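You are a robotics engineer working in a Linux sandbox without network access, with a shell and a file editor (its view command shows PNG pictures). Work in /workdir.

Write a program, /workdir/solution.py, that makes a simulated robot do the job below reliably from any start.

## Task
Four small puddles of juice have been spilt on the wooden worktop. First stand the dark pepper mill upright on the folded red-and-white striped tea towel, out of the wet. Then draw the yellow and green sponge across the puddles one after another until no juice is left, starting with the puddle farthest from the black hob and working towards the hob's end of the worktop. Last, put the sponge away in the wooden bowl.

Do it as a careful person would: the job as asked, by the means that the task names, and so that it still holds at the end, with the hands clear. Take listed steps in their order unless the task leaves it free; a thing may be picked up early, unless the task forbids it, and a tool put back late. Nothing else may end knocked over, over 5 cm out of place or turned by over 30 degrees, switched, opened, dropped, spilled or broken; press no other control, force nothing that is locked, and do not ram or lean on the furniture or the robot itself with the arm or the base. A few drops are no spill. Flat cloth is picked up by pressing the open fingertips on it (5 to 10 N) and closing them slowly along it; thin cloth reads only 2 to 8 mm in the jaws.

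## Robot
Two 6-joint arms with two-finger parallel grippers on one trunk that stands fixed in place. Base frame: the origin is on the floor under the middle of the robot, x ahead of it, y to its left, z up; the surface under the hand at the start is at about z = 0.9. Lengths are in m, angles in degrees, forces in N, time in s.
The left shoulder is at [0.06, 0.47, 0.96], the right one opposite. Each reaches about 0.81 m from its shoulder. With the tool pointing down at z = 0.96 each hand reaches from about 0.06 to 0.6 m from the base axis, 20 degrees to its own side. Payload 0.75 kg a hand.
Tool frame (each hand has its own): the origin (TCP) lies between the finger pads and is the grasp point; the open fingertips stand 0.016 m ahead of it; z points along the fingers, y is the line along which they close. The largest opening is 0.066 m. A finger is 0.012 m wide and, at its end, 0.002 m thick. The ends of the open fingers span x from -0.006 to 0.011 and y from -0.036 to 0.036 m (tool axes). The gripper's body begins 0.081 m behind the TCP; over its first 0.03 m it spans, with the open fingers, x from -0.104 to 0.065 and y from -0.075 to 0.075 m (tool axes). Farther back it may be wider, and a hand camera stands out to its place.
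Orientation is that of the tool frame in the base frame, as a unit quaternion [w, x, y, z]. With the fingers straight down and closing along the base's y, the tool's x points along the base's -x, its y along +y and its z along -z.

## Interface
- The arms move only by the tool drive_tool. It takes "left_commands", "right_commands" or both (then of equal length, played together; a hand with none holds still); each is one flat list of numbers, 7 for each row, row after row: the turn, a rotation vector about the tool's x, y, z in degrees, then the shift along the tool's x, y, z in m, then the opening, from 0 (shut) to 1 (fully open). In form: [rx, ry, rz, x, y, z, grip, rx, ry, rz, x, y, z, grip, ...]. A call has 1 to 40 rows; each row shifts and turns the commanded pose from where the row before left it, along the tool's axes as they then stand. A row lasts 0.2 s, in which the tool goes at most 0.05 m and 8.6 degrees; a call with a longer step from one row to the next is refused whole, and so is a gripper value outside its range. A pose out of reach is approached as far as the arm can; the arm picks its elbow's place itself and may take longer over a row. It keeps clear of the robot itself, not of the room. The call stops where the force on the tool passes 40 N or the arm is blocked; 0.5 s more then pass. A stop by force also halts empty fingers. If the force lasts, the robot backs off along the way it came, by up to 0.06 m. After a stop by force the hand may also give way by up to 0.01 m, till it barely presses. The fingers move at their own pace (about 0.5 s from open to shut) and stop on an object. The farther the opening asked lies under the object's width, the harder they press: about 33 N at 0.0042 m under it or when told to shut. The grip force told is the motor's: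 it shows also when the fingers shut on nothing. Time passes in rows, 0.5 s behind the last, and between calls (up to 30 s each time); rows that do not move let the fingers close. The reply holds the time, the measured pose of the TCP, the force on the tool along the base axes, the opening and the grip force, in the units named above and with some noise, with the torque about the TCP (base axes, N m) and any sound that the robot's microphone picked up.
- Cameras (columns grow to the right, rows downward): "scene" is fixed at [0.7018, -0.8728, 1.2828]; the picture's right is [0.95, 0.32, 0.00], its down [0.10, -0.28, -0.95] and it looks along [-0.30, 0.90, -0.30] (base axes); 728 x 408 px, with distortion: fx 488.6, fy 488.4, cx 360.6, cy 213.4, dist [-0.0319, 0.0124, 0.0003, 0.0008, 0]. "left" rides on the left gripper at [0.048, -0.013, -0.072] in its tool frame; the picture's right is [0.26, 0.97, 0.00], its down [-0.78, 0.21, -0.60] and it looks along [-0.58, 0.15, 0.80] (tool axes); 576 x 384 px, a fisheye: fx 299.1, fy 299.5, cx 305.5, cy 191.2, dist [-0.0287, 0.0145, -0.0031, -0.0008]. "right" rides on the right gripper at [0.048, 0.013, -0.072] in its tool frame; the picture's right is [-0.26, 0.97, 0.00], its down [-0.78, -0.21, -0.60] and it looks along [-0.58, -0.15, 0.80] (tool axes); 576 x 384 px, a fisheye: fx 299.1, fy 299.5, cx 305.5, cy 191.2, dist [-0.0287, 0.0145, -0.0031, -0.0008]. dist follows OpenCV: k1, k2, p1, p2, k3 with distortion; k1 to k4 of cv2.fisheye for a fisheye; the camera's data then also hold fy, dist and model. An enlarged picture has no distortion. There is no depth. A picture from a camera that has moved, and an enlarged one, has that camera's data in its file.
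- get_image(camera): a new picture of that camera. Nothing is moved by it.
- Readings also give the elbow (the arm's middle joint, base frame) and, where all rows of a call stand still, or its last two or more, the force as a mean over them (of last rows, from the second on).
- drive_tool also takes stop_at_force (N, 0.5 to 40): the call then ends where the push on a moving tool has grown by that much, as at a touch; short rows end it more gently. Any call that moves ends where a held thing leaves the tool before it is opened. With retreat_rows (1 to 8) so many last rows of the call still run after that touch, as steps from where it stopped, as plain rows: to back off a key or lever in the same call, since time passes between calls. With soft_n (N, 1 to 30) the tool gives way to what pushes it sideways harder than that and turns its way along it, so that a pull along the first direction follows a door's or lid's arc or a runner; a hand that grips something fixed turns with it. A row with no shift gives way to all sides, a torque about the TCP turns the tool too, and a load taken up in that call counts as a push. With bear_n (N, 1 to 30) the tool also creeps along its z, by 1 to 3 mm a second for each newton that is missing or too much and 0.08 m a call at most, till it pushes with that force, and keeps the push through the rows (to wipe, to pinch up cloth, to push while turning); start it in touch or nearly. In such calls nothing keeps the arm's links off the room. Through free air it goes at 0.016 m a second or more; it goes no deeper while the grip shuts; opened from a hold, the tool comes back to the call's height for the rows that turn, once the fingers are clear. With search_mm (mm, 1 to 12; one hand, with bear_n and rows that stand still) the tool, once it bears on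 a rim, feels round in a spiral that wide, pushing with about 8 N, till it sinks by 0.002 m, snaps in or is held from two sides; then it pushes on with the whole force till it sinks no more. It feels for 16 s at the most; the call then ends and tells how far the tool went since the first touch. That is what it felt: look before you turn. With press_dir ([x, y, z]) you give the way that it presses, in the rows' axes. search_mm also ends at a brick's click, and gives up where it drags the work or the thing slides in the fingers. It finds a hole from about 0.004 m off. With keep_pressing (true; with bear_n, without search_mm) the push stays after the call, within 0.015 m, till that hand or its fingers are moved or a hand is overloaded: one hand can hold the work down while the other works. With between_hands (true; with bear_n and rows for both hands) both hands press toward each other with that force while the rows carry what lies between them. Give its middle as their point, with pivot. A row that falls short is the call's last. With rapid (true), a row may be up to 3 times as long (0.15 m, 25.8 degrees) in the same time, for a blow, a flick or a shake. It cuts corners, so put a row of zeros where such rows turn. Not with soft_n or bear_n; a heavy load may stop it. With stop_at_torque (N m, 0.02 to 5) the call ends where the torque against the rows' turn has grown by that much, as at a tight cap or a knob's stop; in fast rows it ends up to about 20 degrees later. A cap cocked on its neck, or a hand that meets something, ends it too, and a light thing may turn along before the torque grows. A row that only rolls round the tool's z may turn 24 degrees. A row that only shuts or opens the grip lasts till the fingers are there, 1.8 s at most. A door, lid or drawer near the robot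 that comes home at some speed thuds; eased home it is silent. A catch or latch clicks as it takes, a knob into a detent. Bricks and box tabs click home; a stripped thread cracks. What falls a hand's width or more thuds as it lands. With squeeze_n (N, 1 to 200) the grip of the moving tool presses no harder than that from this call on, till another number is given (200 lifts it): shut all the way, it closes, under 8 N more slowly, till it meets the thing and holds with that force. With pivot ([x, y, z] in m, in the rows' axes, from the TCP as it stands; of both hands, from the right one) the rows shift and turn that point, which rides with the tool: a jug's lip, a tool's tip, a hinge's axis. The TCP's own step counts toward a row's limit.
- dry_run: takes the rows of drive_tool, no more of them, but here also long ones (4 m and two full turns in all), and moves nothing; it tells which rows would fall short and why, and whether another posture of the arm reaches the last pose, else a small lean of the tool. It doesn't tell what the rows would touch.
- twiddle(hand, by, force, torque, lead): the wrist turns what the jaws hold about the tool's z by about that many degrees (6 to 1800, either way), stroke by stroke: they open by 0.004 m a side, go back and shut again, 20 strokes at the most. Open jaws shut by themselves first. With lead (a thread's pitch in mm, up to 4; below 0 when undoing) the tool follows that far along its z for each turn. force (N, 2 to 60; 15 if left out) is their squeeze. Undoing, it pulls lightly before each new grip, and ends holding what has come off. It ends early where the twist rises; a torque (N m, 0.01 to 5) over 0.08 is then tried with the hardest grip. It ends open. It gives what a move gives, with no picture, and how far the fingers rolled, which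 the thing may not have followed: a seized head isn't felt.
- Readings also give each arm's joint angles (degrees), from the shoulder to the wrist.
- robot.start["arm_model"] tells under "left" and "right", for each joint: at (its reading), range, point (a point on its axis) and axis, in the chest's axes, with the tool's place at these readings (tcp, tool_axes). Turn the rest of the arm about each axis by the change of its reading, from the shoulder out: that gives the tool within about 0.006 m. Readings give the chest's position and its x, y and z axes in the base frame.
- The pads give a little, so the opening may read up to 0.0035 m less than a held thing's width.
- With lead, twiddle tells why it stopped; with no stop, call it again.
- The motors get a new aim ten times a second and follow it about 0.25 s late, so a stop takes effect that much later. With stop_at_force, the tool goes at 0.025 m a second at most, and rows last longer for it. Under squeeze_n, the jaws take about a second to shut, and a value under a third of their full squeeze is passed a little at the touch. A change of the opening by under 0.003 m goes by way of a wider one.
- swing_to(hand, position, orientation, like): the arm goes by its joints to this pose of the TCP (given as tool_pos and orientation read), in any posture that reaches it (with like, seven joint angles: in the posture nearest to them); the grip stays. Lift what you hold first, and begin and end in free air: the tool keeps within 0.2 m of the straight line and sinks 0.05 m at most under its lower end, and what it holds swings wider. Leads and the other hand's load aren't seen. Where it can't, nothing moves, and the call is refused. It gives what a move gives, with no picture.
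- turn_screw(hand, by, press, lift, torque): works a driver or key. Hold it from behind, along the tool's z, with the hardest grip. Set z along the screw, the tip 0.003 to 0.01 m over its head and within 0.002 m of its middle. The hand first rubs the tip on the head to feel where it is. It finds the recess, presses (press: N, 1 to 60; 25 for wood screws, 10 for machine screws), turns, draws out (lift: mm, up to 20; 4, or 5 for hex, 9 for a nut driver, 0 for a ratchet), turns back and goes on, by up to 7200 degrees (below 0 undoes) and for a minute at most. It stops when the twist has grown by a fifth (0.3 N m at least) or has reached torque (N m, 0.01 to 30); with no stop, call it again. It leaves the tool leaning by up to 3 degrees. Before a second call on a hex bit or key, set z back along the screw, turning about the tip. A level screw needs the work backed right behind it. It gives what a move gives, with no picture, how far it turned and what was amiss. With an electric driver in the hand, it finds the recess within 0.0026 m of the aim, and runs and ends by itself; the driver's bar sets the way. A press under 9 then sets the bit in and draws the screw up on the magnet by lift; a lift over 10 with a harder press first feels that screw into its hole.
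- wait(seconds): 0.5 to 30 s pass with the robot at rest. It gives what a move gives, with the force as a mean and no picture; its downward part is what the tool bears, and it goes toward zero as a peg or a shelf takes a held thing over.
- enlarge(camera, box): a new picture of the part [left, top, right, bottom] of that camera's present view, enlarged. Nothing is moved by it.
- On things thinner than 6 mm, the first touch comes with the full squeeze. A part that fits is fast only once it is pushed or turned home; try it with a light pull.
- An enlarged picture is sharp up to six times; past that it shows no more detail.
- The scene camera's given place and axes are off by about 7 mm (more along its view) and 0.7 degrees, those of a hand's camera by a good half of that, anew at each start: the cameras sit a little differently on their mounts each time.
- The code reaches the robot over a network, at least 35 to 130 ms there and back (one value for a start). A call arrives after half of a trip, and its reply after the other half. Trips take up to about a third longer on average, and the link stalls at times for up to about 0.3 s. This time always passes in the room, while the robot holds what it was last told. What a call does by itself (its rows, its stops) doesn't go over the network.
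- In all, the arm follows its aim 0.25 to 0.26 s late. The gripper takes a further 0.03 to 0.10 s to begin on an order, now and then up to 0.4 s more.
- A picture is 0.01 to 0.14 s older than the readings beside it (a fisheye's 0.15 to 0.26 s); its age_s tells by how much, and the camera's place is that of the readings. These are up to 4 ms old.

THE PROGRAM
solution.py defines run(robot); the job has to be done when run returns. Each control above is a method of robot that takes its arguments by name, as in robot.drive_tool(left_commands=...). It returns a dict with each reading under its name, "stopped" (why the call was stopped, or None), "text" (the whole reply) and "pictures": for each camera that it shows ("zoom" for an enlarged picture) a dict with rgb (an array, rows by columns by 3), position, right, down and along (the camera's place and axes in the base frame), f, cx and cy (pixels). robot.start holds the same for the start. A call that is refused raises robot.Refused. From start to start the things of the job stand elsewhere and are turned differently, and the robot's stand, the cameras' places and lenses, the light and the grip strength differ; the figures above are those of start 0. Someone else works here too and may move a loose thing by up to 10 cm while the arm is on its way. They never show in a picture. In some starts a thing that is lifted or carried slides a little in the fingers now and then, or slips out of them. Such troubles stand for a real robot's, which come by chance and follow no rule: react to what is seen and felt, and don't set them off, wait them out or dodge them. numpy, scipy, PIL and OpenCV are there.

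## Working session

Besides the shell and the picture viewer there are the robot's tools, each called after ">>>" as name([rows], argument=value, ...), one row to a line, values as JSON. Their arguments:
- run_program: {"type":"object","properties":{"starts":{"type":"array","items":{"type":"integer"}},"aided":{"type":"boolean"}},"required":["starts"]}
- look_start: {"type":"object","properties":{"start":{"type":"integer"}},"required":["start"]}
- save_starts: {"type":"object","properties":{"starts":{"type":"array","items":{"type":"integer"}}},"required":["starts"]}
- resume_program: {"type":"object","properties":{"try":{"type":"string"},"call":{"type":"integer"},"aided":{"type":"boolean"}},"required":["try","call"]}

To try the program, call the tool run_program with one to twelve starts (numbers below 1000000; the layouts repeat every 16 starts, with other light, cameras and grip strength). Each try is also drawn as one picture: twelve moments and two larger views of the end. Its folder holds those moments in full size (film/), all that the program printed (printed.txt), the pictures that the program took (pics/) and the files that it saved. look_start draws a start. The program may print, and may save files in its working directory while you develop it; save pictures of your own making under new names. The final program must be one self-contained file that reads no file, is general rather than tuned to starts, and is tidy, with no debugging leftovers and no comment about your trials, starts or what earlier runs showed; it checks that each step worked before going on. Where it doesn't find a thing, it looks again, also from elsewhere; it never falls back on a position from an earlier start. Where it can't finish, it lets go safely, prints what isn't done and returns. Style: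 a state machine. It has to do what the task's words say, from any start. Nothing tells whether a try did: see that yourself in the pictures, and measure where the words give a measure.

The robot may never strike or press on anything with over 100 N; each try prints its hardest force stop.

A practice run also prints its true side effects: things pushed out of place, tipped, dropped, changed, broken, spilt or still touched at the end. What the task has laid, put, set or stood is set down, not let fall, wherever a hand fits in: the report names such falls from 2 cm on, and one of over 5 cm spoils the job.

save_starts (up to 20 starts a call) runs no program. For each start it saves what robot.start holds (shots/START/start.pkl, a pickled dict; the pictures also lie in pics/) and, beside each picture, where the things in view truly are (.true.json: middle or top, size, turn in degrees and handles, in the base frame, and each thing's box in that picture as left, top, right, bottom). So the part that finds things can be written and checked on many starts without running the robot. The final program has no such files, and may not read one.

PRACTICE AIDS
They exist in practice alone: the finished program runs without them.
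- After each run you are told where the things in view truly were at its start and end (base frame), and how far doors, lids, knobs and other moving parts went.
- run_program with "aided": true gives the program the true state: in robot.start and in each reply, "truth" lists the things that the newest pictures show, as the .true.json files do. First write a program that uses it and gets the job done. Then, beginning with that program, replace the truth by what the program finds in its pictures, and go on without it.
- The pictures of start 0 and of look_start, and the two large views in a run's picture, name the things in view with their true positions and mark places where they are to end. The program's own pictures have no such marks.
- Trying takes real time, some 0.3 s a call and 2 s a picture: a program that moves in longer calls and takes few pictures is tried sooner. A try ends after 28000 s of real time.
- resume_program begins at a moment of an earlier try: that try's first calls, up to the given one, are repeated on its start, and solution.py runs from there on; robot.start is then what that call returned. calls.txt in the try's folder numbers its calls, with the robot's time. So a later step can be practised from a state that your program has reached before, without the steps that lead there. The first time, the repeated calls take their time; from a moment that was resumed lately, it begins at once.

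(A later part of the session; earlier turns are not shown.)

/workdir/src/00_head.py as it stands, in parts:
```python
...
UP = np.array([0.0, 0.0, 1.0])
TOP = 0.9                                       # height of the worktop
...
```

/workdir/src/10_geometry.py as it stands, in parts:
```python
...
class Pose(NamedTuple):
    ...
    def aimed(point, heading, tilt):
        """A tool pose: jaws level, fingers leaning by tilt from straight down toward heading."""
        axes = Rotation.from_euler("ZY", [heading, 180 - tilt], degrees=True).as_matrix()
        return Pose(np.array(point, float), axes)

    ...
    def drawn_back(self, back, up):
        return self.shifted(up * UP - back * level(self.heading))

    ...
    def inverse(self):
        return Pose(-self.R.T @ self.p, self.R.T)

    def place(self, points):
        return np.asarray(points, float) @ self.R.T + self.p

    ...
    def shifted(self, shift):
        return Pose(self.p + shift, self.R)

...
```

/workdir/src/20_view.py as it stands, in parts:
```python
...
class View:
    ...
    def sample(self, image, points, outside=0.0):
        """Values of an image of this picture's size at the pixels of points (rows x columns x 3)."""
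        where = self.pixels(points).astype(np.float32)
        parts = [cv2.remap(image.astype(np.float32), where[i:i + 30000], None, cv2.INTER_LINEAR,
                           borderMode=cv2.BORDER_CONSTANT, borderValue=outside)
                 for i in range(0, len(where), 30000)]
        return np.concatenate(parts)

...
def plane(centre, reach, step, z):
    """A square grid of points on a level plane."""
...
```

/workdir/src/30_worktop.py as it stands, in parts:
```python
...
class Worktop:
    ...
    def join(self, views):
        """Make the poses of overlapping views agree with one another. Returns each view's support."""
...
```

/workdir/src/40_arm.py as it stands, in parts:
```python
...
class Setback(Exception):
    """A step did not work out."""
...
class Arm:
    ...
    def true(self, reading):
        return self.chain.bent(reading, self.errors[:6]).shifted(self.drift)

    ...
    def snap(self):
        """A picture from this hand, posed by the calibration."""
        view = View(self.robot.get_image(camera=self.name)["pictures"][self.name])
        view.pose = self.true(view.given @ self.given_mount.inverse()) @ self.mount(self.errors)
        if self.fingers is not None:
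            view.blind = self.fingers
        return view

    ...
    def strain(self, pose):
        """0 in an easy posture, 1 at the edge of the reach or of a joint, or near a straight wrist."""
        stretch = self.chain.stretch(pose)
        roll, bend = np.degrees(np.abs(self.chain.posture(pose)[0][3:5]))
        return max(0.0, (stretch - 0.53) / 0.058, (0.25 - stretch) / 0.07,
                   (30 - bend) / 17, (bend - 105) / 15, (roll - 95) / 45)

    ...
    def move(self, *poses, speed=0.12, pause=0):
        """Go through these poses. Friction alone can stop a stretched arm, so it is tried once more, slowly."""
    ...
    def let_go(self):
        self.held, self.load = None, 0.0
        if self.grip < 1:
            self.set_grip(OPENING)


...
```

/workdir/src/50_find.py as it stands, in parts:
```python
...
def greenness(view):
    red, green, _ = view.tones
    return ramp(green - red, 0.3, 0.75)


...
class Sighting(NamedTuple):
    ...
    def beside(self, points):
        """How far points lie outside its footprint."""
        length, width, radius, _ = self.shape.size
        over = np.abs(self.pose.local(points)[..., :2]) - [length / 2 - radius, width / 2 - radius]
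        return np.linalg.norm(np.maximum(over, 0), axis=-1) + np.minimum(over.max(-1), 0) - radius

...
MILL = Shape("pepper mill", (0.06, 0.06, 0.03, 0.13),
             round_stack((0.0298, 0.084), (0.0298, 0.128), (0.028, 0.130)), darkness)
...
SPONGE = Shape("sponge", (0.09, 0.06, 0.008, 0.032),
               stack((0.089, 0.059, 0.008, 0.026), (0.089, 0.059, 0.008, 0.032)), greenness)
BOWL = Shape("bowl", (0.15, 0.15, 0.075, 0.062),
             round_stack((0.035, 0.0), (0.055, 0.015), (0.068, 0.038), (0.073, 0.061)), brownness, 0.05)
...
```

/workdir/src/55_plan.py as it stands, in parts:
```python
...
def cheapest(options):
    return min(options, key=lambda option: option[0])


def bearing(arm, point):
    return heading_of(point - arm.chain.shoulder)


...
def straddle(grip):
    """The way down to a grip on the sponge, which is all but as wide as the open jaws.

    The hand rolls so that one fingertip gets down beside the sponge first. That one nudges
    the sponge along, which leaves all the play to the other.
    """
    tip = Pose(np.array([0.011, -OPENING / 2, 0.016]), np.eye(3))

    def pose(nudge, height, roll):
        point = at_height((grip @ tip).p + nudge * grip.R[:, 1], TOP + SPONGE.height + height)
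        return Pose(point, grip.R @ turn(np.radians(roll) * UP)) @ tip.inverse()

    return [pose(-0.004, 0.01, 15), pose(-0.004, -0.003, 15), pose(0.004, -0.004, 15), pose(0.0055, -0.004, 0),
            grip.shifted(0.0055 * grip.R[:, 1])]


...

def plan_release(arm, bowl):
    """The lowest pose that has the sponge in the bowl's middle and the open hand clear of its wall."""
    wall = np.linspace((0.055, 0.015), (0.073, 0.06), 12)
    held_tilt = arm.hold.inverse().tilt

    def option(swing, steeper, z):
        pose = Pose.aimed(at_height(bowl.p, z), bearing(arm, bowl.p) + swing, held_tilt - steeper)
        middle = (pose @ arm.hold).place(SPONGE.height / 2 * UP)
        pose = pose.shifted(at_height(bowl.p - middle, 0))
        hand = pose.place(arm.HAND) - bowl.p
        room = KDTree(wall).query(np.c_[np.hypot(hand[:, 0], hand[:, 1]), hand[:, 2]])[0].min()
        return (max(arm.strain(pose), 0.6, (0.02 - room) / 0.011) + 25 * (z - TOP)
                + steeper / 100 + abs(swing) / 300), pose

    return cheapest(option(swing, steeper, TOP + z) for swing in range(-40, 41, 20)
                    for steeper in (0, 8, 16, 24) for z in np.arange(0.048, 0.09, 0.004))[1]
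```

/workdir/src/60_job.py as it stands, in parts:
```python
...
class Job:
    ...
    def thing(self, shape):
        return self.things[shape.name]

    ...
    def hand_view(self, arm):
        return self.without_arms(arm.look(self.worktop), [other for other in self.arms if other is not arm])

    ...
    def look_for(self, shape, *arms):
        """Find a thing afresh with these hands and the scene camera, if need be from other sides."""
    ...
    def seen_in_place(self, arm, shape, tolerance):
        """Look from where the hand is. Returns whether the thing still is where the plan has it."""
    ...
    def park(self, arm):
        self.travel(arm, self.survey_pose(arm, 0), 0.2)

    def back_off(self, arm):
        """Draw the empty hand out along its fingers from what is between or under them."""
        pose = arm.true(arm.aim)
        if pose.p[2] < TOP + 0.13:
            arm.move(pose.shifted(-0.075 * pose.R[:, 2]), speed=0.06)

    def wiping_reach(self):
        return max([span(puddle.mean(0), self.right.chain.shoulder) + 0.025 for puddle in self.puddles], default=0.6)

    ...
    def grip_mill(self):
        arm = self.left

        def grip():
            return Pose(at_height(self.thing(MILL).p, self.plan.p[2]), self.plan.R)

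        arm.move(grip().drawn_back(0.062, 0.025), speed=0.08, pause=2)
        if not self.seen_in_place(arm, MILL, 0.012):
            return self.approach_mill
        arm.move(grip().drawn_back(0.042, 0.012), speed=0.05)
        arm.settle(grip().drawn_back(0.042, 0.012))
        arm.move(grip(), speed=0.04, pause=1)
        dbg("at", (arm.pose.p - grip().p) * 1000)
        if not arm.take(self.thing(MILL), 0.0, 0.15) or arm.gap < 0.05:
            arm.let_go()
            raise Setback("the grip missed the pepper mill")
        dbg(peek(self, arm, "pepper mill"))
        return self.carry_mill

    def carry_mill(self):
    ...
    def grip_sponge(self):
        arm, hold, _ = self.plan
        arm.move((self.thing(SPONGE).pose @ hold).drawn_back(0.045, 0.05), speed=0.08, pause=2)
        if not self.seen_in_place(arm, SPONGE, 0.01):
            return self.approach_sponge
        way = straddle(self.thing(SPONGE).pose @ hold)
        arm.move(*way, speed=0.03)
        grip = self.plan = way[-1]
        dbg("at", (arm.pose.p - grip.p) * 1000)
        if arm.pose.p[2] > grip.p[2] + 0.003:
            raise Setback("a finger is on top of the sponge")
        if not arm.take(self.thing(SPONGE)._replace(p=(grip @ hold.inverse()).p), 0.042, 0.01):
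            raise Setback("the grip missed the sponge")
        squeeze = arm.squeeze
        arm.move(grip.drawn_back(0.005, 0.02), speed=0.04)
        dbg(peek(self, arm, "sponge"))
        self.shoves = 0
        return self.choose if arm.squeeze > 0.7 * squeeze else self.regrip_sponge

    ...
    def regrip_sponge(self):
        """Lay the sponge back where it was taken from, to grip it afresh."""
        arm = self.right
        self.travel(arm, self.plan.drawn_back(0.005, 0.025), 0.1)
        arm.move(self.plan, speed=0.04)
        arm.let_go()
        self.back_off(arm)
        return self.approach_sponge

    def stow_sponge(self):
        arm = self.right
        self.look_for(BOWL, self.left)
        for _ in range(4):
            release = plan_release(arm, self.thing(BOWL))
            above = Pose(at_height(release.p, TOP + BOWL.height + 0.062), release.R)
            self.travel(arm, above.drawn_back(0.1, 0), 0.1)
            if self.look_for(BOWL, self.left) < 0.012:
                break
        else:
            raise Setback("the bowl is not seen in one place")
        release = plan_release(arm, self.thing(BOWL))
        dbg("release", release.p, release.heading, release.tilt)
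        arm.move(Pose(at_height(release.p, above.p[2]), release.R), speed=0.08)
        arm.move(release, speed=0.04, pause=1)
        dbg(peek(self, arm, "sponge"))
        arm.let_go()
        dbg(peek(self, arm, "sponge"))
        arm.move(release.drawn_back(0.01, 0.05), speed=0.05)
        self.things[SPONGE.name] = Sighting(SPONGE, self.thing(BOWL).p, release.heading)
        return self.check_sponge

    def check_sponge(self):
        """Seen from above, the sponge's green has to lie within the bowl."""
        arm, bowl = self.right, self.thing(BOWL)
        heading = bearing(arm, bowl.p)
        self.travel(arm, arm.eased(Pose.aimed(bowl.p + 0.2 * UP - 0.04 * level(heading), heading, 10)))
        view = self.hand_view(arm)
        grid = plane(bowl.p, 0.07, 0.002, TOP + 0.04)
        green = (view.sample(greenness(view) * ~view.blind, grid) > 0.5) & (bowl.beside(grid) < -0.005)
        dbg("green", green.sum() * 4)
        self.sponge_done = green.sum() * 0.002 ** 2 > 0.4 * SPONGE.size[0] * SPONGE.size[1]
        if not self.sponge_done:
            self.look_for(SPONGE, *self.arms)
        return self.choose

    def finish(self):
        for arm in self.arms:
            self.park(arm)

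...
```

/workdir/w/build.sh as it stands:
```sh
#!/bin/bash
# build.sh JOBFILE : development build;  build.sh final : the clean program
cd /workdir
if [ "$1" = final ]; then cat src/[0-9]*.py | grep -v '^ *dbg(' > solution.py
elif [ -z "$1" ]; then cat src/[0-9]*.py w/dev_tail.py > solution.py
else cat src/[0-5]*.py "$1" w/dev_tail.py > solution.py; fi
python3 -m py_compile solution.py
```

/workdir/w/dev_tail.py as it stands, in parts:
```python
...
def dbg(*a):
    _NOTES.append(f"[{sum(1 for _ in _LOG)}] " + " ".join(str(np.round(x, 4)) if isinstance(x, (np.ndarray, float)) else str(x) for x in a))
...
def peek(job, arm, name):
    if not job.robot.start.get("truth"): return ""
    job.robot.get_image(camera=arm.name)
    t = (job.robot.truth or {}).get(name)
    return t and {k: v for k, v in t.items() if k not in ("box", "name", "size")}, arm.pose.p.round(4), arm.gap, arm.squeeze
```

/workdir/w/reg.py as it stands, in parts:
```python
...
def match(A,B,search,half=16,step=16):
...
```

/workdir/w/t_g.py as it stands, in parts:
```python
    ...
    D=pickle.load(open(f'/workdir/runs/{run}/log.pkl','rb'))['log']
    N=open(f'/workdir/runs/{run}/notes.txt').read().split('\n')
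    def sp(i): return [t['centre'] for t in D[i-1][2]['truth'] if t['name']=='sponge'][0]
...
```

View /workdir/w/a.png

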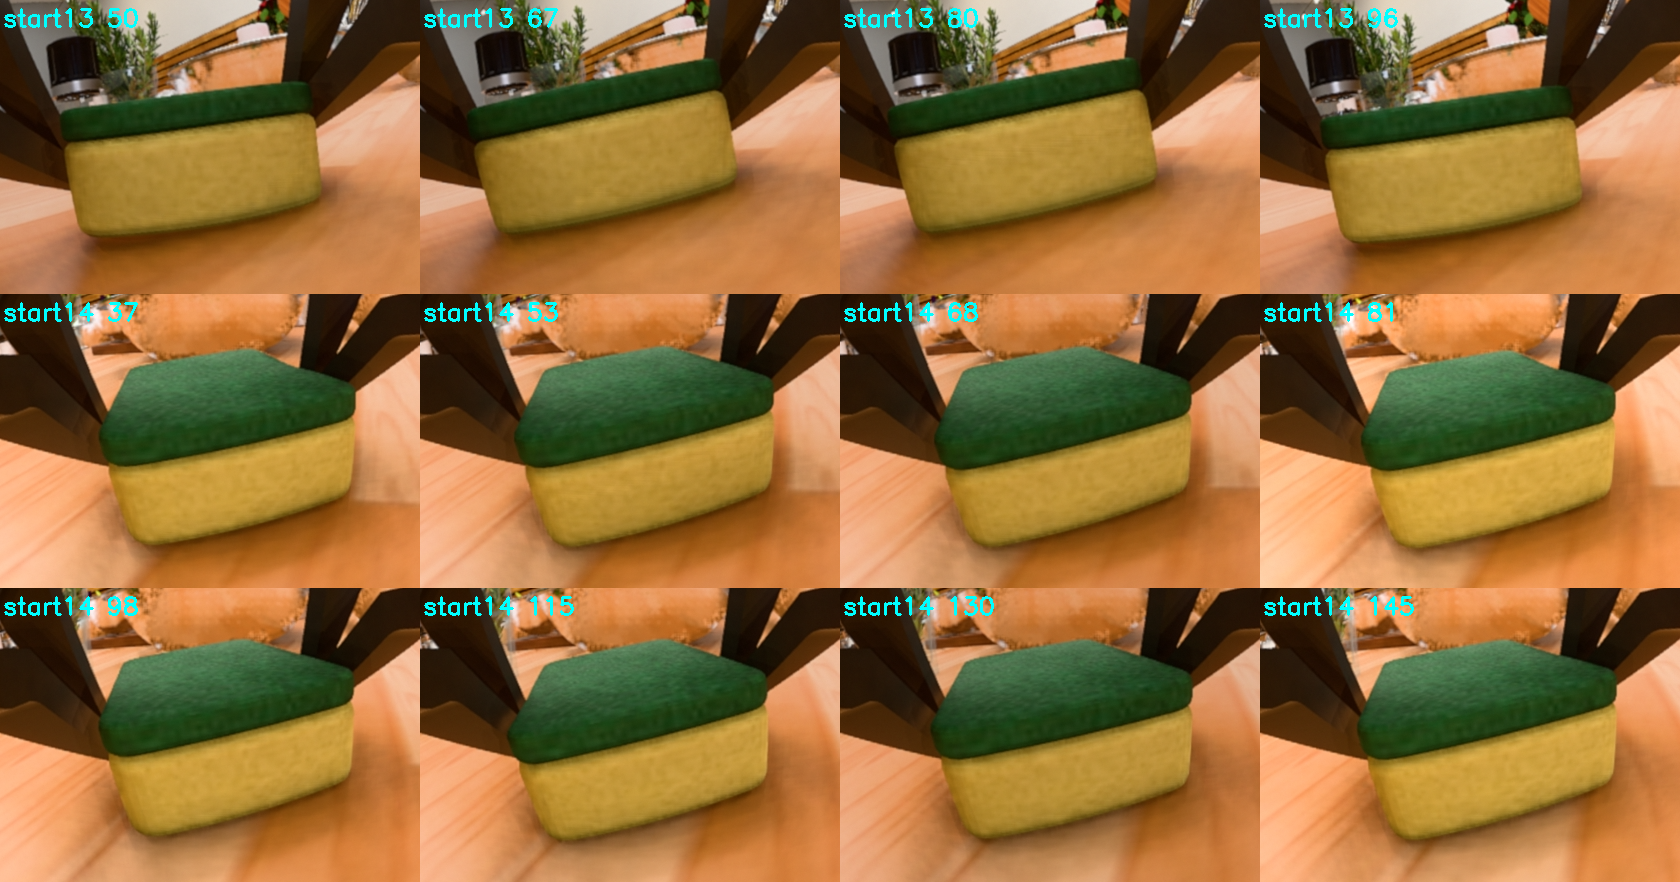

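```bash
cd /workdir; python3 - <<'E'
def sub(p,a,b):
    s=open(p).read(); assert s.count(a)==1,(p,a,s.count(a)); open(p,'w').write(s.replace(a,b))
p='src/55_plan.py'
sub(p,'''    return [pose(-0.004, 0.01, 15), pose(-0.004, -0.003, 15), pose(0.004, -0.004, 15), pose(0.0055, -0.004, 0),
            grip.shifted(0.0055 * grip.R[:, 1])]
''','''    return [pose(-0.004, 0.01, 15), pose(-0.004, -0.006, 15), pose(0.003, -0.007, 15), pose(0.004, -0.008, 0),
            grip.shifted(0.0025 * grip.R[:, 1])]
''')
s=open(p).read()
a=s.index('def plan_release(')
s=s[:a]+'''def plan_release(arm, bowl):
    """The pose that has the sponge just above its bed in the bowl and the open hand clear of the wall."""
    wall = np.linspace((0.055, 0.015), (0.073, 0.06), 12)
    held_tilt = arm.hold.inverse().tilt

    def option(swing, steeper, higher):
        pose = Pose.aimed(bowl.p, bearing(arm, bowl.p) + swing, held_tilt - steeper)
        middle = (pose @ arm.hold).place(SPONGE.height / 2 * UP)
        pose = pose.shifted(bowl.p + (0.046 + higher) * UP - middle)
        hand = pose.place(arm.HAND) - bowl.p
        room = KDTree(wall).query(np.c_[np.hypot(hand[:, 0], hand[:, 1]), hand[:, 2]])[0].min()
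        return max(arm.strain(pose), 0.6, (0.022 - room) / 0.011) + 25 * higher + steeper / 60 + abs(swing) / 300, pose

    return cheapest(option(swing, steeper, higher) for swing in range(-40, 41, 20)
                    for steeper in (0, 6, 12, 18, 24) for higher in (0, 0.003, 0.006, 0.009))[1]


'''
open(p,'w').write(s)
p='src/60_job.py'
sub(p,'''    def wiping_reach(self):''','''    def leave_sponge(self):
        """Open the jaws and rise. If the sponge stays wedged in them, they go back and work it loose."""
        arm = self.right
        rest = arm.true(arm.aim)
        arm.let_go()
        for twist in (6, -6, 12, -12):
            before = greenness(arm.snap()) > 0.5
            arm.move(rest.drawn_back(0, 0.03), speed=0.04, pause=2)
            after = greenness(arm.snap()) > 0.5
            dbg("overlap", (before & after).sum() / (before | after).sum(), peek(self, arm, "sponge"))
            if (before & after).sum() <= 0.45 * (before | after).sum():
                return
            arm.move(rest, Pose.aimed(rest.p, rest.heading + twist, rest.tilt), rest, speed=0.04)
        raise Setback("the sponge sticks in the open fingers")

    def wiping_reach(self):''')
sub(p,"if not self.seen_in_place(arm, MILL, 0.012):","if not self.seen_in_place(arm, MILL, 0.007):")
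sub(p,'''        if arm.pose.p[2] > grip.p[2] + 0.003:
            raise Setback("a finger is on top of the sponge")
''','''        if arm.pose.p[2] - grip.p[2] > min(0.001 * self.visits[self.grip_sponge], 0.003):
            self.leave_sponge()
            raise Setback("a finger caught on the sponge's edge")
''')
sub(p,'''        arm.move(self.plan, speed=0.04)
        arm.let_go()
        self.back_off(arm)
''','''        arm.move(self.plan.drawn_back(0, 0.005), speed=0.04)
        self.leave_sponge()
        self.back_off(arm)
''')
sub(p,'''        arm.let_go()
        dbg(peek(self, arm, "sponge"))
        arm.move(release.drawn_back(0.01, 0.05), speed=0.05)
        self.things[SPONGE.name] = Sighting(SPONGE, self.thing(BOWL).p, release.heading)
''','''        self.things[SPONGE.name] = Sighting(SPONGE, self.thing(BOWL).p, release.heading)
        self.leave_sponge()
        arm.move(release.drawn_back(0.02, 0.07), speed=0.06)
''')
s=open(p).read()
a=s.index('    def check_sponge(');b=s.index('    def finish(')
s=s[:a]+'''    def check_sponge(self):
        """With the right hand away, the left one has to see the sponge's colours within the bowl."""
        self.park(self.right)
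        self.look_for(BOWL, self.left)
        view, bowl = self.hand_view(self.left), self.thing(BOWL)
        red, green, _ = view.tones
        grid = plane(bowl.p, 0.07, 0.002, TOP + 0.055)
        inside = (view.sample((green - red > 0.15) & ~view.blind, grid) > 0.5) & (bowl.beside(grid) < -0.005)
        dbg("green", inside.sum() * 4)
        self.sponge_done = inside.sum() * 0.002 ** 2 > 0.3 * SPONGE.size[0] * SPONGE.size[1]
        if not self.sponge_done:
            self.look_for(SPONGE, *self.arms)
        return self.choose

'''+s[b:]
open(p,'w').write(s)
E
w/build.sh; cat > w/brief.sh <<'E'
#!/bin/bash
# brief.sh RUNPREFIX : compact account of runs
for d in /workdir/runs/$1*; do echo "#### $(basename $d): $(tr '\n' '|' < $d/printed.txt | cut -c1-400)"
python3 - $d <<'P'
import sys,re
out=[]
for l in open(sys.argv[1]+'/notes.txt'):
    m=re.match(r'\[(\d+)\] (.*)',l)
    if not m: out.append(l.strip()[:100]); continue
    c,t=m.groups();w=t.split()
    if not w: continue
    if w[0]=='==':
        if w[1]!='choose': out.append(f'{c}:{w[1].upper()}')
    elif w[0]=='find': out.append(f"{w[1] if w[1] not in('pepper','tea') else w[2]}q{w[-1]}")
    elif w[0]=='STOPPED':
        if 'left the tool' not in t: out.append('STOP('+t[-70:-38].strip()+')')
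    elif w[0]=='at': out.append('dz'+t.strip(']').split()[-1][:4])
    elif w[0]=='took': out.append(f'took{w[1]}/{w[2]}')
    elif w[0]=='left': out.append(t.replace(' ',''))
    elif w[0] in('plan','stroke','overlap','green','cpu'): out.append(w[0]+w[1][:5]+(w[2][0] if w[0]=='plan' else ''))
    elif w[0]=='anchor': out.append('ANCHOR-REFUSED')
print(' '.join(out))
P
done
E
chmod +x w/brief.sh
```

```text
(no output)
```

>>> run_program(starts=[2,6,15,8], aided=true)

```text
start 2: the program ran to its end; ended at 441 s after 226 calls; force stops 0; side effects: none; picture: runs/015_start2/film.png
truly, at the start (base frame, m): pepper mill middle [0.582, 0.272, 0.937], turned -40.0 degrees; folded tea towel middle [0.314, 0.436, 0.908], turned 119.0 degrees; sponge middle [0.534, 0.118, 0.916]; wooden bowl middle [0.508, -0.27, 0.931], turned 150.0 degrees; kitchen scale tare button middle [0.534, -0.525, 0.919], slid to -0.0 (shut 0.0, open 0.002); kitchen scale middle [0.62, -0.47, 0.909], turned -90.0 degrees; ramekin middle [0.57, -0.66, 0.923], turned -90.0 degrees
truly, at the end (base frame, m): pepper mill middle [0.322, 0.439, 0.954], turned -22.0 degrees; folded tea towel middle [0.314, 0.436, 0.908], turned 119.0 degrees; sponge middle [0.503, -0.271, 0.939]; wooden bowl middle [0.508, -0.27, 0.931], turned 150.0 degrees; head of the pepper mill middle [0.322, 0.439, 1.021], turned to -0.0 degrees (shut 0.0, open 360.0); top of the pepper mill middle [0.322, 0.439, 0.989], turned -22.0 degrees; kitchen scale tare button middle [0.534, -0.525, 0.919], slid to -0.0 (shut 0.0, open 0.002); ramekin middle [0.57, -0.66, 0.923], turned -90.0 degrees
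truly, parts that move: kitchen scale tare button slides from 0 (shut) to 2 (open) mm: -0 at the start, -0 to -0 on the way, -0 at the end; head of the pepper mill turns from 0 (shut) to 360 (open) degrees: 0 at the start, 0 to 0 on the way, -0 at the end; right double base unit door turns from 0 (shut) to 108 (open) degrees: 0 at the start, 0 to 0 on the way, 0 at the end
grip_sponge: a finger caught on the sponge's edge
Done.

start 6: the program ran to its end; ended at 318 s after 149 calls; force stops 0; side effects: none; picture: runs/015_start6/film.png
truly, at the start (base frame, m): pepper mill middle [0.632, 0.172, 0.937], turned -40.0 degrees; folded tea towel middle [0.355, 0.323, 0.908], turned -15.0 degrees; sponge middle [0.64, 0.052, 0.916]; wooden bowl middle [0.618, -0.358, 0.931], turned -89.0 degrees
truly, at the end (base frame, m): pepper mill middle [0.632, 0.172, 0.937], turned -40.0 degrees; folded tea towel middle [0.355, 0.323, 0.908], turned -15.0 degrees; sponge middle [0.64, 0.052, 0.916]; wooden bowl middle [0.618, -0.358, 0.931], turned -89.0 degrees; kitchen scale tare button middle [0.584, -0.625, 0.919], slid to -0.0 (shut 0.0, open 0.002)
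truly, parts that move: head of the pepper mill turns from 0 (shut) to 360 (open) degrees: 0 at the start, 0 to 0 on the way, 0 at the end; kitchen scale tare button slides from 0 (shut) to 2 (open) mm: -0 at the start, -0 to -0 on the way, -0 at the end
Not done: the pepper mill is not on the towel; not all juice is wiped up; the sponge is not in the bowl.

start 15: the program ran to its end; ended at 297 s after 143 calls; force stops 0; side effects: none; picture: runs/015_start15/film.png
truly, at the start (base frame, m): pepper mill middle [0.582, 0.122, 0.937], turned -40.0 degrees; folded tea towel middle [0.395, 0.262, 0.908], turned 123.0 degrees; sponge middle [0.571, -0.17, 0.916]; wooden bowl middle [0.485, -0.428, 0.931], turned 175.0 degrees; head of the pepper mill middle [0.582, 0.122, 1.004], turned to 0.0 degrees (shut 0.0, open 360.0)
truly, at the end (base frame, m): pepper mill middle [0.582, 0.122, 0.937], turned -40.0 degrees; folded tea towel middle [0.395, 0.262, 0.908], turned 123.0 degrees; sponge middle [0.571, -0.17, 0.916]; wooden bowl middle [0.485, -0.428, 0.931], turned 175.0 degrees; kitchen scale tare button middle [0.534, -0.675, 0.919], slid to -0.0 (shut 0.0, open 0.002)
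truly, parts that move: head of the pepper mill turns from 0 (shut) to 360 (open) degrees: 0 at the start, 0 to 0 on the way, 0 at the end; kitchen scale tare button slides from 0 (shut) to 2 (open) mm: -0 at the start, -0 to -0 on the way, -0 at the end
Not done: the pepper mill is not on the towel; not all juice is wiped up; the sponge is not in the bowl.

start 8: the program ran to its end; ended at 294 s after 152 calls; force stops 0; side effects: none; picture: runs/015_start8/film.png
truly, at the start (base frame, m): pepper mill middle [0.582, 0.122, 0.937], turned -40.0 degrees; folded tea towel middle [0.401, 0.2, 0.908], turned 118.0 degrees; sponge middle [0.622, -0.183, 0.916]; wooden bowl middle [0.575, -0.37, 0.931], turned -173.0 degrees
truly, at the end (base frame, m): pepper mill middle [0.395, 0.2, 0.954], turned -45.0 degrees; folded tea towel middle [0.401, 0.2, 0.908], turned 118.0 degrees; sponge middle [0.57, -0.378, 0.939]; wooden bowl middle [0.575, -0.37, 0.931], turned -173.0 degrees; head of the pepper mill middle [0.395, 0.2, 1.021], turned to -0.0 degrees (shut 0.0, open 360.0); kitchen scale tare button middle [0.534, -0.675, 0.919], slid to -0.0 (shut 0.0, open 0.002)
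truly, parts that move: kitchen scale tare button slides from 0 (shut) to 2 (open) mm: -0 at the start, -0 to -0 on the way, -0 at the end; head of the pepper mill turns from 0 (shut) to 360 (open) degrees: 0 at the start, 0 to 0 on the way, -0 at the end; right double base unit door turns from 0 (shut) to 108 (open) degrees: 0 at the start, 0 to 0 on the way, 0 at the end
grip_sponge: the right arm was stopped
Done.
```

```bash
cd /workdir; w/brief.sh 015
```

```text
#### 015_start15: Not done: the pepper mill is not on the towel; not all juice is wiped up; the sponge is not in the bowl.|
2:SURVEY millq0.6 towelq0.6 spongeq0.76 bowlq0.85 27:APPROACH_MILL millq0.46 30:GRIP_MILL millq0.7 33:APPROACH_MILL millq0.49 35:GRIP_MILL millq0.71 38:APPROACH_MILL millq0.47 40:GRIP_MILL millq0.68 43:APPROACH_MILL millq0.49 45:GRIP_MILL millq0.71 48:APPROACH_MILL millq0.45 50:GRIP_MILL millq0.71 53:APPROACH_MILL millq0.47 55:GRIP_MILL millq0.69 58:APPROACH_MILL millq0.44 60:GRIP_MILL millq0.69 63:APPROACH_MILL millq0.42 65:APPROACH_MILL millq0.67 67:APPROACH_MILL millq0.41 69:GRIP_MILL millq0.71 72:APPROACH_MILL millq0.46 74:GRIP_MILL millq0.69 77:APPROACH_MILL millq0.43 79:GRIP_MILL millq0.71 82:APPROACH_MILL millq0.44 84:GRIP_MILL millq0.71 87:APPROACH_MILL millq0.44 89:GRIP_MILL millq0.7 92:APPROACH_MILL millq0.44 94:GRIP_MILL millq0.71 97:APPROACH_MILL millq0.42 99:GRIP_MILL millq0.69 102:APPROACH_MILL millq0.45 104:GRIP_MILL millq0.71 107:APPROACH_MILL millq0.47 109:GRIP_MILL millq0.71 112:APPROACH_MILL millq0.42 114:GRIP_MILL millq0.69 117:APPROACH_MILL millq0.43 119:GRIP_MILL millq0.69 122:APPROACH_MILL millq0.48 124:GRIP_MILL millq0.71 127:APPROACH_MILL millq0.47 129:GRIP_MILL millq0.71 132:APPROACH_MILL millq0.42 134:GRIP_MILL millq0.69 137:APPROACH_MILL millq0.45 139:GRIP_MILL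 millq0.7 142:GIVE_UP cpu106.1
#### 015_start2: grip_sponge: a finger caught on the sponge's edge|Done.|
2:SURVEY millq0.74 towelq0.59 spongeq0.89 bowlq0.8 27:APPROACH_MILL millq0.7 30:GRIP_MILL millq0.78 dz0.79 took0.056/33.6 36:CARRY_MILL towelq0.79 43:PLACE_MILL 55:CHECK_MILL towelq0.43 millq0.61 58:APPROACH_SPONGE plan2.791r spongeq0.94 61:SHOVE_SPONGE spongeq0.92 spongeq0.95 71:APPROACH_SPONGE plan0.311r spongeq0.91 73:GRIP_SPONGE spongeq0.94 dz2.74 overlap0.004 84:RECOVER 85:APPROACH_SPONGE plan0.305r spongeq0.83 87:GRIP_SPONGE spongeq0.94 dz-2.4 took0.0431/7.5 97:WIPE stroke0.168 104:CHECK_PUDDLE left[0,0] 109:WIPE stroke0.079 116:CHECK_PUDDLE left[0,0] 121:WIPE stroke0.075 128:CHECK_PUDDLE left[0,0] 133:WIPE stroke0.274 142:CHECK_PUDDLE left[0,30] 147:WIPE stroke0.083 154:CHECK_PUDDLE left[0,31] 158:REGRIP_SPONGE overlap0.006 166:APPROACH_SPONGE plan0.513r spongeq0.65 169:APPROACH_SPONGE plan0.550r spongeq0.9 171:GRIP_SPONGE spongeq0.85 dz-4.1 took0.0432/8.0 181:WIPE stroke0.069 188:CHECK_PUDDLE left[0,32] 193:WIPE stroke0.071 200:CHECK_PUDDLE left[0,31] 204:STOW_SPONGE bowlq0.88 bowlq0.87 overlap0.253 221:CHECK_SPONGE bowlq0.6 green6112 225:FINISH cpu110.9
#### 015_start6: Not done: the pepper mill is not on the towel; not all juice is wiped up; the sponge is not in the bowl.|
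2:SURVEY millq0.6 towelq0.47 spongeq0.74 bowlq0.81 27:APPROACH_MILL millq0.36 30:GRIP_MILL millq0.68 33:APPROACH_MILL millq0.28 millq0.58 38:APPROACH_MILL millq0.39 40:GRIP_MILL millq0.71 43:APPROACH_MILL millq0.3 millq0.61 48:APPROACH_MILL millq0.35 millq0.57 53:APPROACH_MILL millq0.37 55:GRIP_MILL millq0.71 58:APPROACH_MILL millq0.3 millq0.59 63:APPROACH_MILL millq0.29 millq0.59 68:APPROACH_MILL millq0.33 millq0.6 73:APPROACH_MILL millq0.38 75:GRIP_MILL millq0.69 78:APPROACH_MILL millq0.25 millq0.55 83:APPROACH_MILL millq0.27 millq0.58 88:APPROACH_MILL millq0.31 millq0.59 93:APPROACH_MILL millq0.3 millq0.6 98:APPROACH_MILL millq0.26 millq0.61 103:APPROACH_MILL millq0.3 millq0.54 108:APPROACH_MILL millq0.33 millq0.58 113:APPROACH_MILL millq0.32 millq0.6 118:APPROACH_MILL millq0.34 millq0.56 123:APPROACH_MILL millq0.34 millq0.6 128:APPROACH_MILL millq0.36 130:GRIP_MILL millq0.69 133:APPROACH_MILL millq0.34 millq0.64 138:APPROACH_MILL millq0.33 millq0.61 143:APPROACH_MILL millq0.34 millq0.55 148:GIVE_UP cpu145.0
#### 015_start8: grip_sponge: the right arm was stopped|Done.|
2:SURVEY millq0.74 towelq0.55 spongeq0.95 bowlq0.84 27:APPROACH_MILL millq0.53 30:GRIP_MILL millq0.72 dz-1.7 took0.0561/27.1 36:CARRY_MILL towelq0.74 43:PLACE_MILL 56:CHECK_MILL towelq0.43 millq0.6 59:APPROACH_SPONGE plan0.494r spongeq0.89 62:GRIP_SPONGE spongeq0.91 dz-2.7 took0.0486/6.4 80:RECOVER 80:WIPE stroke0.391 90:CHECK_PUDDLE left[0,0] 95:WIPE stroke0.081 102:CHECK_PUDDLE left[0,0] 107:WIPE stroke0.068 114:CHECK_PUDDLE left[0,0] 119:WIPE stroke0.163 126:CHECK_PUDDLE left[0,0] 131:STOW_SPONGE bowlq0.91 bowlq0.88 overlap0.272 147:CHECK_SPONGE bowlq0.4 green7752 151:FINISH cpu83.56
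```

```bash
cd /workdir && ls && wc -l src/* && cat src/00_head* src/10_geometry* src/20_view*
```

```text
__pycache__
pics
runs
shots
solution.py
src
start0
w
   19 src/00_head.py
  130 src/10_geometry.py
  111 src/20_view.py
  127 src/30_worktop.py
  320 src/40_arm.py
  228 src/50_find.py
  172 src/55_plan.py
  405 src/60_job.py
 1512 total
"""Stand the pepper mill on the tea towel, wipe up the juice and put the sponge in the bowl."""
from collections import Counter
from functools import cached_property
from itertools import combinations, product
from typing import Callable, NamedTuple

import cv2
import numpy as np
from scipy.ndimage import binary_fill_holes
from scipy.optimize import least_squares
from scipy.spatial import KDTree
from scipy.spatial.transform import Rotation

UP = np.array([0.0, 0.0, 1.0])
TOP = 0.9                                       # height of the worktop
WORK_CENTRE, WORK_REACH = (0.5, 0.0), (0.35, 0.66)  # the part of it that the arms can get at

ROW_TIME, OPENING = 0.2, 0.066

# ---------------------------------------------------------------- geometry

def unit(v):
    return v / np.linalg.norm(v, axis=-1, keepdims=True)


def level(angle):
    """The level unit vector with that heading (degrees)."""
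    return np.array([np.cos(np.radians(angle)), np.sin(np.radians(angle)), 0.0])


def heading_of(v):
    return float(np.degrees(np.arctan2(v[1], v[0])))


def wrapped(angle, period=360.0):
    return (angle + period / 2) % period - period / 2


def span(a, b):
    """The level distance between two points."""
    return float(np.hypot(a[0] - b[0], a[1] - b[1]))


def at_height(point, z):
    return np.array([point[0], point[1], z], float)


def turn(vector):
    return Rotation.from_rotvec(vector).as_matrix()


def turn_of(matrix):
    return Rotation.from_matrix(matrix).as_rotvec()


class Pose(NamedTuple):
    p: np.ndarray
    R: np.ndarray

    @staticmethod
    def aimed(point, heading, tilt):
        """A tool pose: jaws level, fingers leaning by tilt from straight down toward heading."""
        axes = Rotation.from_euler("ZY", [heading, 180 - tilt], degrees=True).as_matrix()
        return Pose(np.array(point, float), axes)

    @property
    def heading(self):
        return heading_of(np.cross(self.R[:, 1], UP))

    @property
    def tilt(self):
        return float(np.degrees(np.arctan2(self.R[:, 2] @ level(self.heading), -self.R[2, 2])))

    def drawn_back(self, back, up):
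        return self.shifted(up * UP - back * level(self.heading))

    def __matmul__(self, other):
        return Pose(self.p + self.R @ other.p, self.R @ other.R)

    def inverse(self):
        return Pose(-self.R.T @ self.p, self.R.T)

    def place(self, points):
        return np.asarray(points, float) @ self.R.T + self.p

    def local(self, points):
        return (points - self.p) @ self.R

    def shifted(self, shift):
        return Pose(self.p + shift, self.R)

    def toward(self, other, share):
        return Pose(self.p + share * (other.p - self.p),
                    self.R @ turn(share * turn_of(self.R.T @ other.R)))

    def apart(self, other):
        """Distance (m) and angle (degrees) to another pose."""
        angle = np.degrees(np.linalg.norm(turn_of(self.R.T @ other.R)))
        return float(np.linalg.norm(other.p - self.p)), float(angle)


class Chain:
    """An arm with a turning base, shoulder, elbow and a three-joint wrist."""

    def __init__(self, model, chest):
        points = np.array(model["point"], float)
        self.shoulder = points[1] + chest
        self.upper = np.linalg.norm(points[3] - points[1])
        self.fore = np.linalg.norm(points[5] - points[3])
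        self.hand = np.linalg.norm(model["tcp"] - points[5])

    def wrist(self, pose):
        return pose.p - self.hand * pose.R[:, 2]

    def stretch(self, pose):
        return float(np.linalg.norm(self.wrist(pose) - self.shoulder))

    def posture(self, pose):
        """Angles (rad), axes and pivots of the six joints that give this tool pose."""
        wrist = self.wrist(pose)
        line = wrist - self.shoulder
        a, b = self.upper, self.fore
        c = np.clip(np.linalg.norm(line), 0.02, a + b - 1e-6)
        yaw = np.arctan2(line[1], line[0])
        out = level(np.degrees(yaw))
        across = np.cross(UP, out)
        rise = np.arctan2(line[2], line @ out) + np.arccos((a * a + c * c - b * b) / (2 * a * c))
        elbow = self.shoulder + a * (np.cos(rise) * out + np.sin(rise) * UP)
        forearm, fingers = unit(wrist - elbow), pose.R[:, 2]
        hinge = unit(np.cross(forearm, fingers))

        def about(axis, u, v):
            return np.arctan2(np.cross(u, v) @ axis, u @ v)

        angles = np.array([yaw, np.pi / 2 - rise, np.arccos((c * c - a * a - b * b) / (2 * a * b)),
                           about(forearm, across, hinge), about(hinge, forearm, fingers),
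                           about(fingers, hinge, pose.R[:, 1])])
        axes = np.array([UP, across, across, forearm, hinge, fingers])
        return angles, axes, np.array([self.shoulder, self.shoulder, elbow, wrist, wrist, wrist])

    def bent(self, pose, change, posture=None):
        """The tool pose after the joints have turned by change (rad)."""
        _, axes, pivots = posture or self.posture(pose)
        p, R = pose
        for step, pivot in zip(turn(axes * change[:, None])[::-1], pivots[::-1]):
            p, R = pivot + step @ (p - pivot), step @ R
        return Pose(p, R)


# ---------------------------------------------------------------- pictures

class View:
    """A picture with its lens and the camera's pose, as given and as corrected."""

    def __init__(self, picture):
        self.rgb = np.ascontiguousarray(picture["rgb"])
        u, _, v = np.linalg.svd(np.array([picture[k] for k in ("right", "down", "along")], float).T)
        self.given = self.pose = Pose(np.array(picture["position"], float), u @ v)
        self.focal = np.array([picture["f"], picture.get("fy", picture["f"])])
        self.centre = np.array([picture["cx"], picture["cy"]])
        self.fisheye = picture.get("model") == "fisheye"
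        self.dist = np.array(picture.get("dist", [0.0] * 5), float)
        self.blind = np.zeros(self.rgb.shape[:2], bool)
        smooth = cv2.GaussianBlur(self.rgb.astype(np.float32), (0, 0), 0.8) + 1.0
        self.red, self.green, self.blue = cv2.split(smooth)

    def lens(self, points):
        """Pixels of points given in the camera's frame; far outside for those it cannot see."""
        x, y, z = np.moveaxis(points, -1, 0)
        k = self.dist
        if self.fisheye:
            radius = np.hypot(x, y) + 1e-9
            angle = np.arctan2(radius, z)
            t = angle * angle
            scale = angle * (1 + t * (k[0] + t * (k[1] + t * (k[2] + t * k[3])))) / radius
            x, y, seen = x * scale, y * scale, angle < 1.3
        else:
            depth = np.maximum(z, 1e-3)
            x, y = x / depth, y / depth
            seen = (z > 1e-3) & (x * x + y * y < 2)
            t = np.minimum(x * x + y * y, 2)
            scale = 1 + t * (k[0] + t * (k[1] + t * k[4]))
            x, y = (x * scale + 2 * k[2] * x * y + k[3] * (t + 2 * x * x),
                    y * scale + 2 * k[3] * x * y + k[2] * (t + 2 * y * y))
        return np.where(seen[..., None], np.stack([x, y], -1) * self.focal + self.centre, -1e3)

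    def pixels(self, points):
        return self.lens(self.pose.local(points))

    def sample(self, image, points, outside=0.0):
        """Values of an image of this picture's size at the pixels of points (rows x columns x 3)."""
        where = self.pixels(points).astype(np.float32)
        parts = [cv2.remap(image.astype(np.float32), where[i:i + 30000], None, cv2.INTER_LINEAR,
                           borderMode=cv2.BORDER_CONSTANT, borderValue=outside)
                 for i in range(0, len(where), 30000)]
        return np.concatenate(parts)

    def sees(self, points):
        return self.sample(~self.blind, points) > 0.99

    def hide(self, points, radii):
        """Disregard what lies behind these balls."""
        mask = self.blind.astype(np.uint8)
        sizes = radii / np.linalg.norm(points - self.pose.p, axis=1) * self.focal[0]
        for (u, v), size in zip(self.pixels(points).tolist(), sizes):
            cv2.circle(mask, (round(u), round(v)), int(min(size, 400)), 1, -1)
        self.blind = mask > 0

    def box(self, point, radius):
        """The part of the picture that shows this much around a point."""
        rows, columns = self.blind.shape
        half = radius / np.linalg.norm(point - self.pose.p) * self.focal[0] * np.array([1, rows / columns])
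        half = np.minimum(half, [columns / 2, rows / 2])
        middle = np.clip(self.pixels(point), half, [columns, rows] - half)
        return np.r_[middle - half, middle + half].astype(int).tolist()

    def wood(self):
        r, g, b = self.red, self.green, self.blue
        return (r > 130) & (g > 0.5 * r) & (g < 0.97 * r) & (b < g - 4) & (b > 0.25 * r) & ~self.blind

    @cached_property
    def tones(self):
        """Log of red, green and blue over those of the wood, which takes out light and colour cast."""
        wood = self.wood()
        if wood.sum() < 500:
            wood = ~self.blind
        return [np.log(channel / np.median(channel[wood])) for channel in (self.red, self.green, self.blue)]


def blur(image, sigma):
    return cv2.GaussianBlur(image.astype(np.float32), (0, 0), sigma)


def disc(radius):
    return cv2.getStructuringElement(cv2.MORPH_ELLIPSE, (2 * radius + 1, 2 * radius + 1))


def grown(mask, radius):
    return cv2.dilate(mask.astype(np.uint8), disc(radius)) > 0


def shrunk(mask, radius):
    return cv2.erode(mask.astype(np.uint8), disc(radius)) > 0


def blobs(mask, least):
    """The connected parts of a mask with at least so many pixels, the largest first."""
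    count, labels, stats, _ = cv2.connectedComponentsWithStats(mask.astype(np.uint8))
    order = sorted(range(1, count), key=lambda i: -stats[i, cv2.CC_STAT_AREA])
    return [labels == i for i in order if stats[i, cv2.CC_STAT_AREA] >= least]


def plane(centre, reach, step, z):
    """A square grid of points on a level plane."""
    half_x, half_y = np.broadcast_to(reach, 2)
    x, y = np.meshgrid(centre[0] + np.arange(-half_x, half_x + step / 2, step),
                       centre[1] + np.arange(-half_y, half_y + step / 2, step), indexing="ij")
    return np.stack([x, y, np.full_like(x, z)], -1)
```

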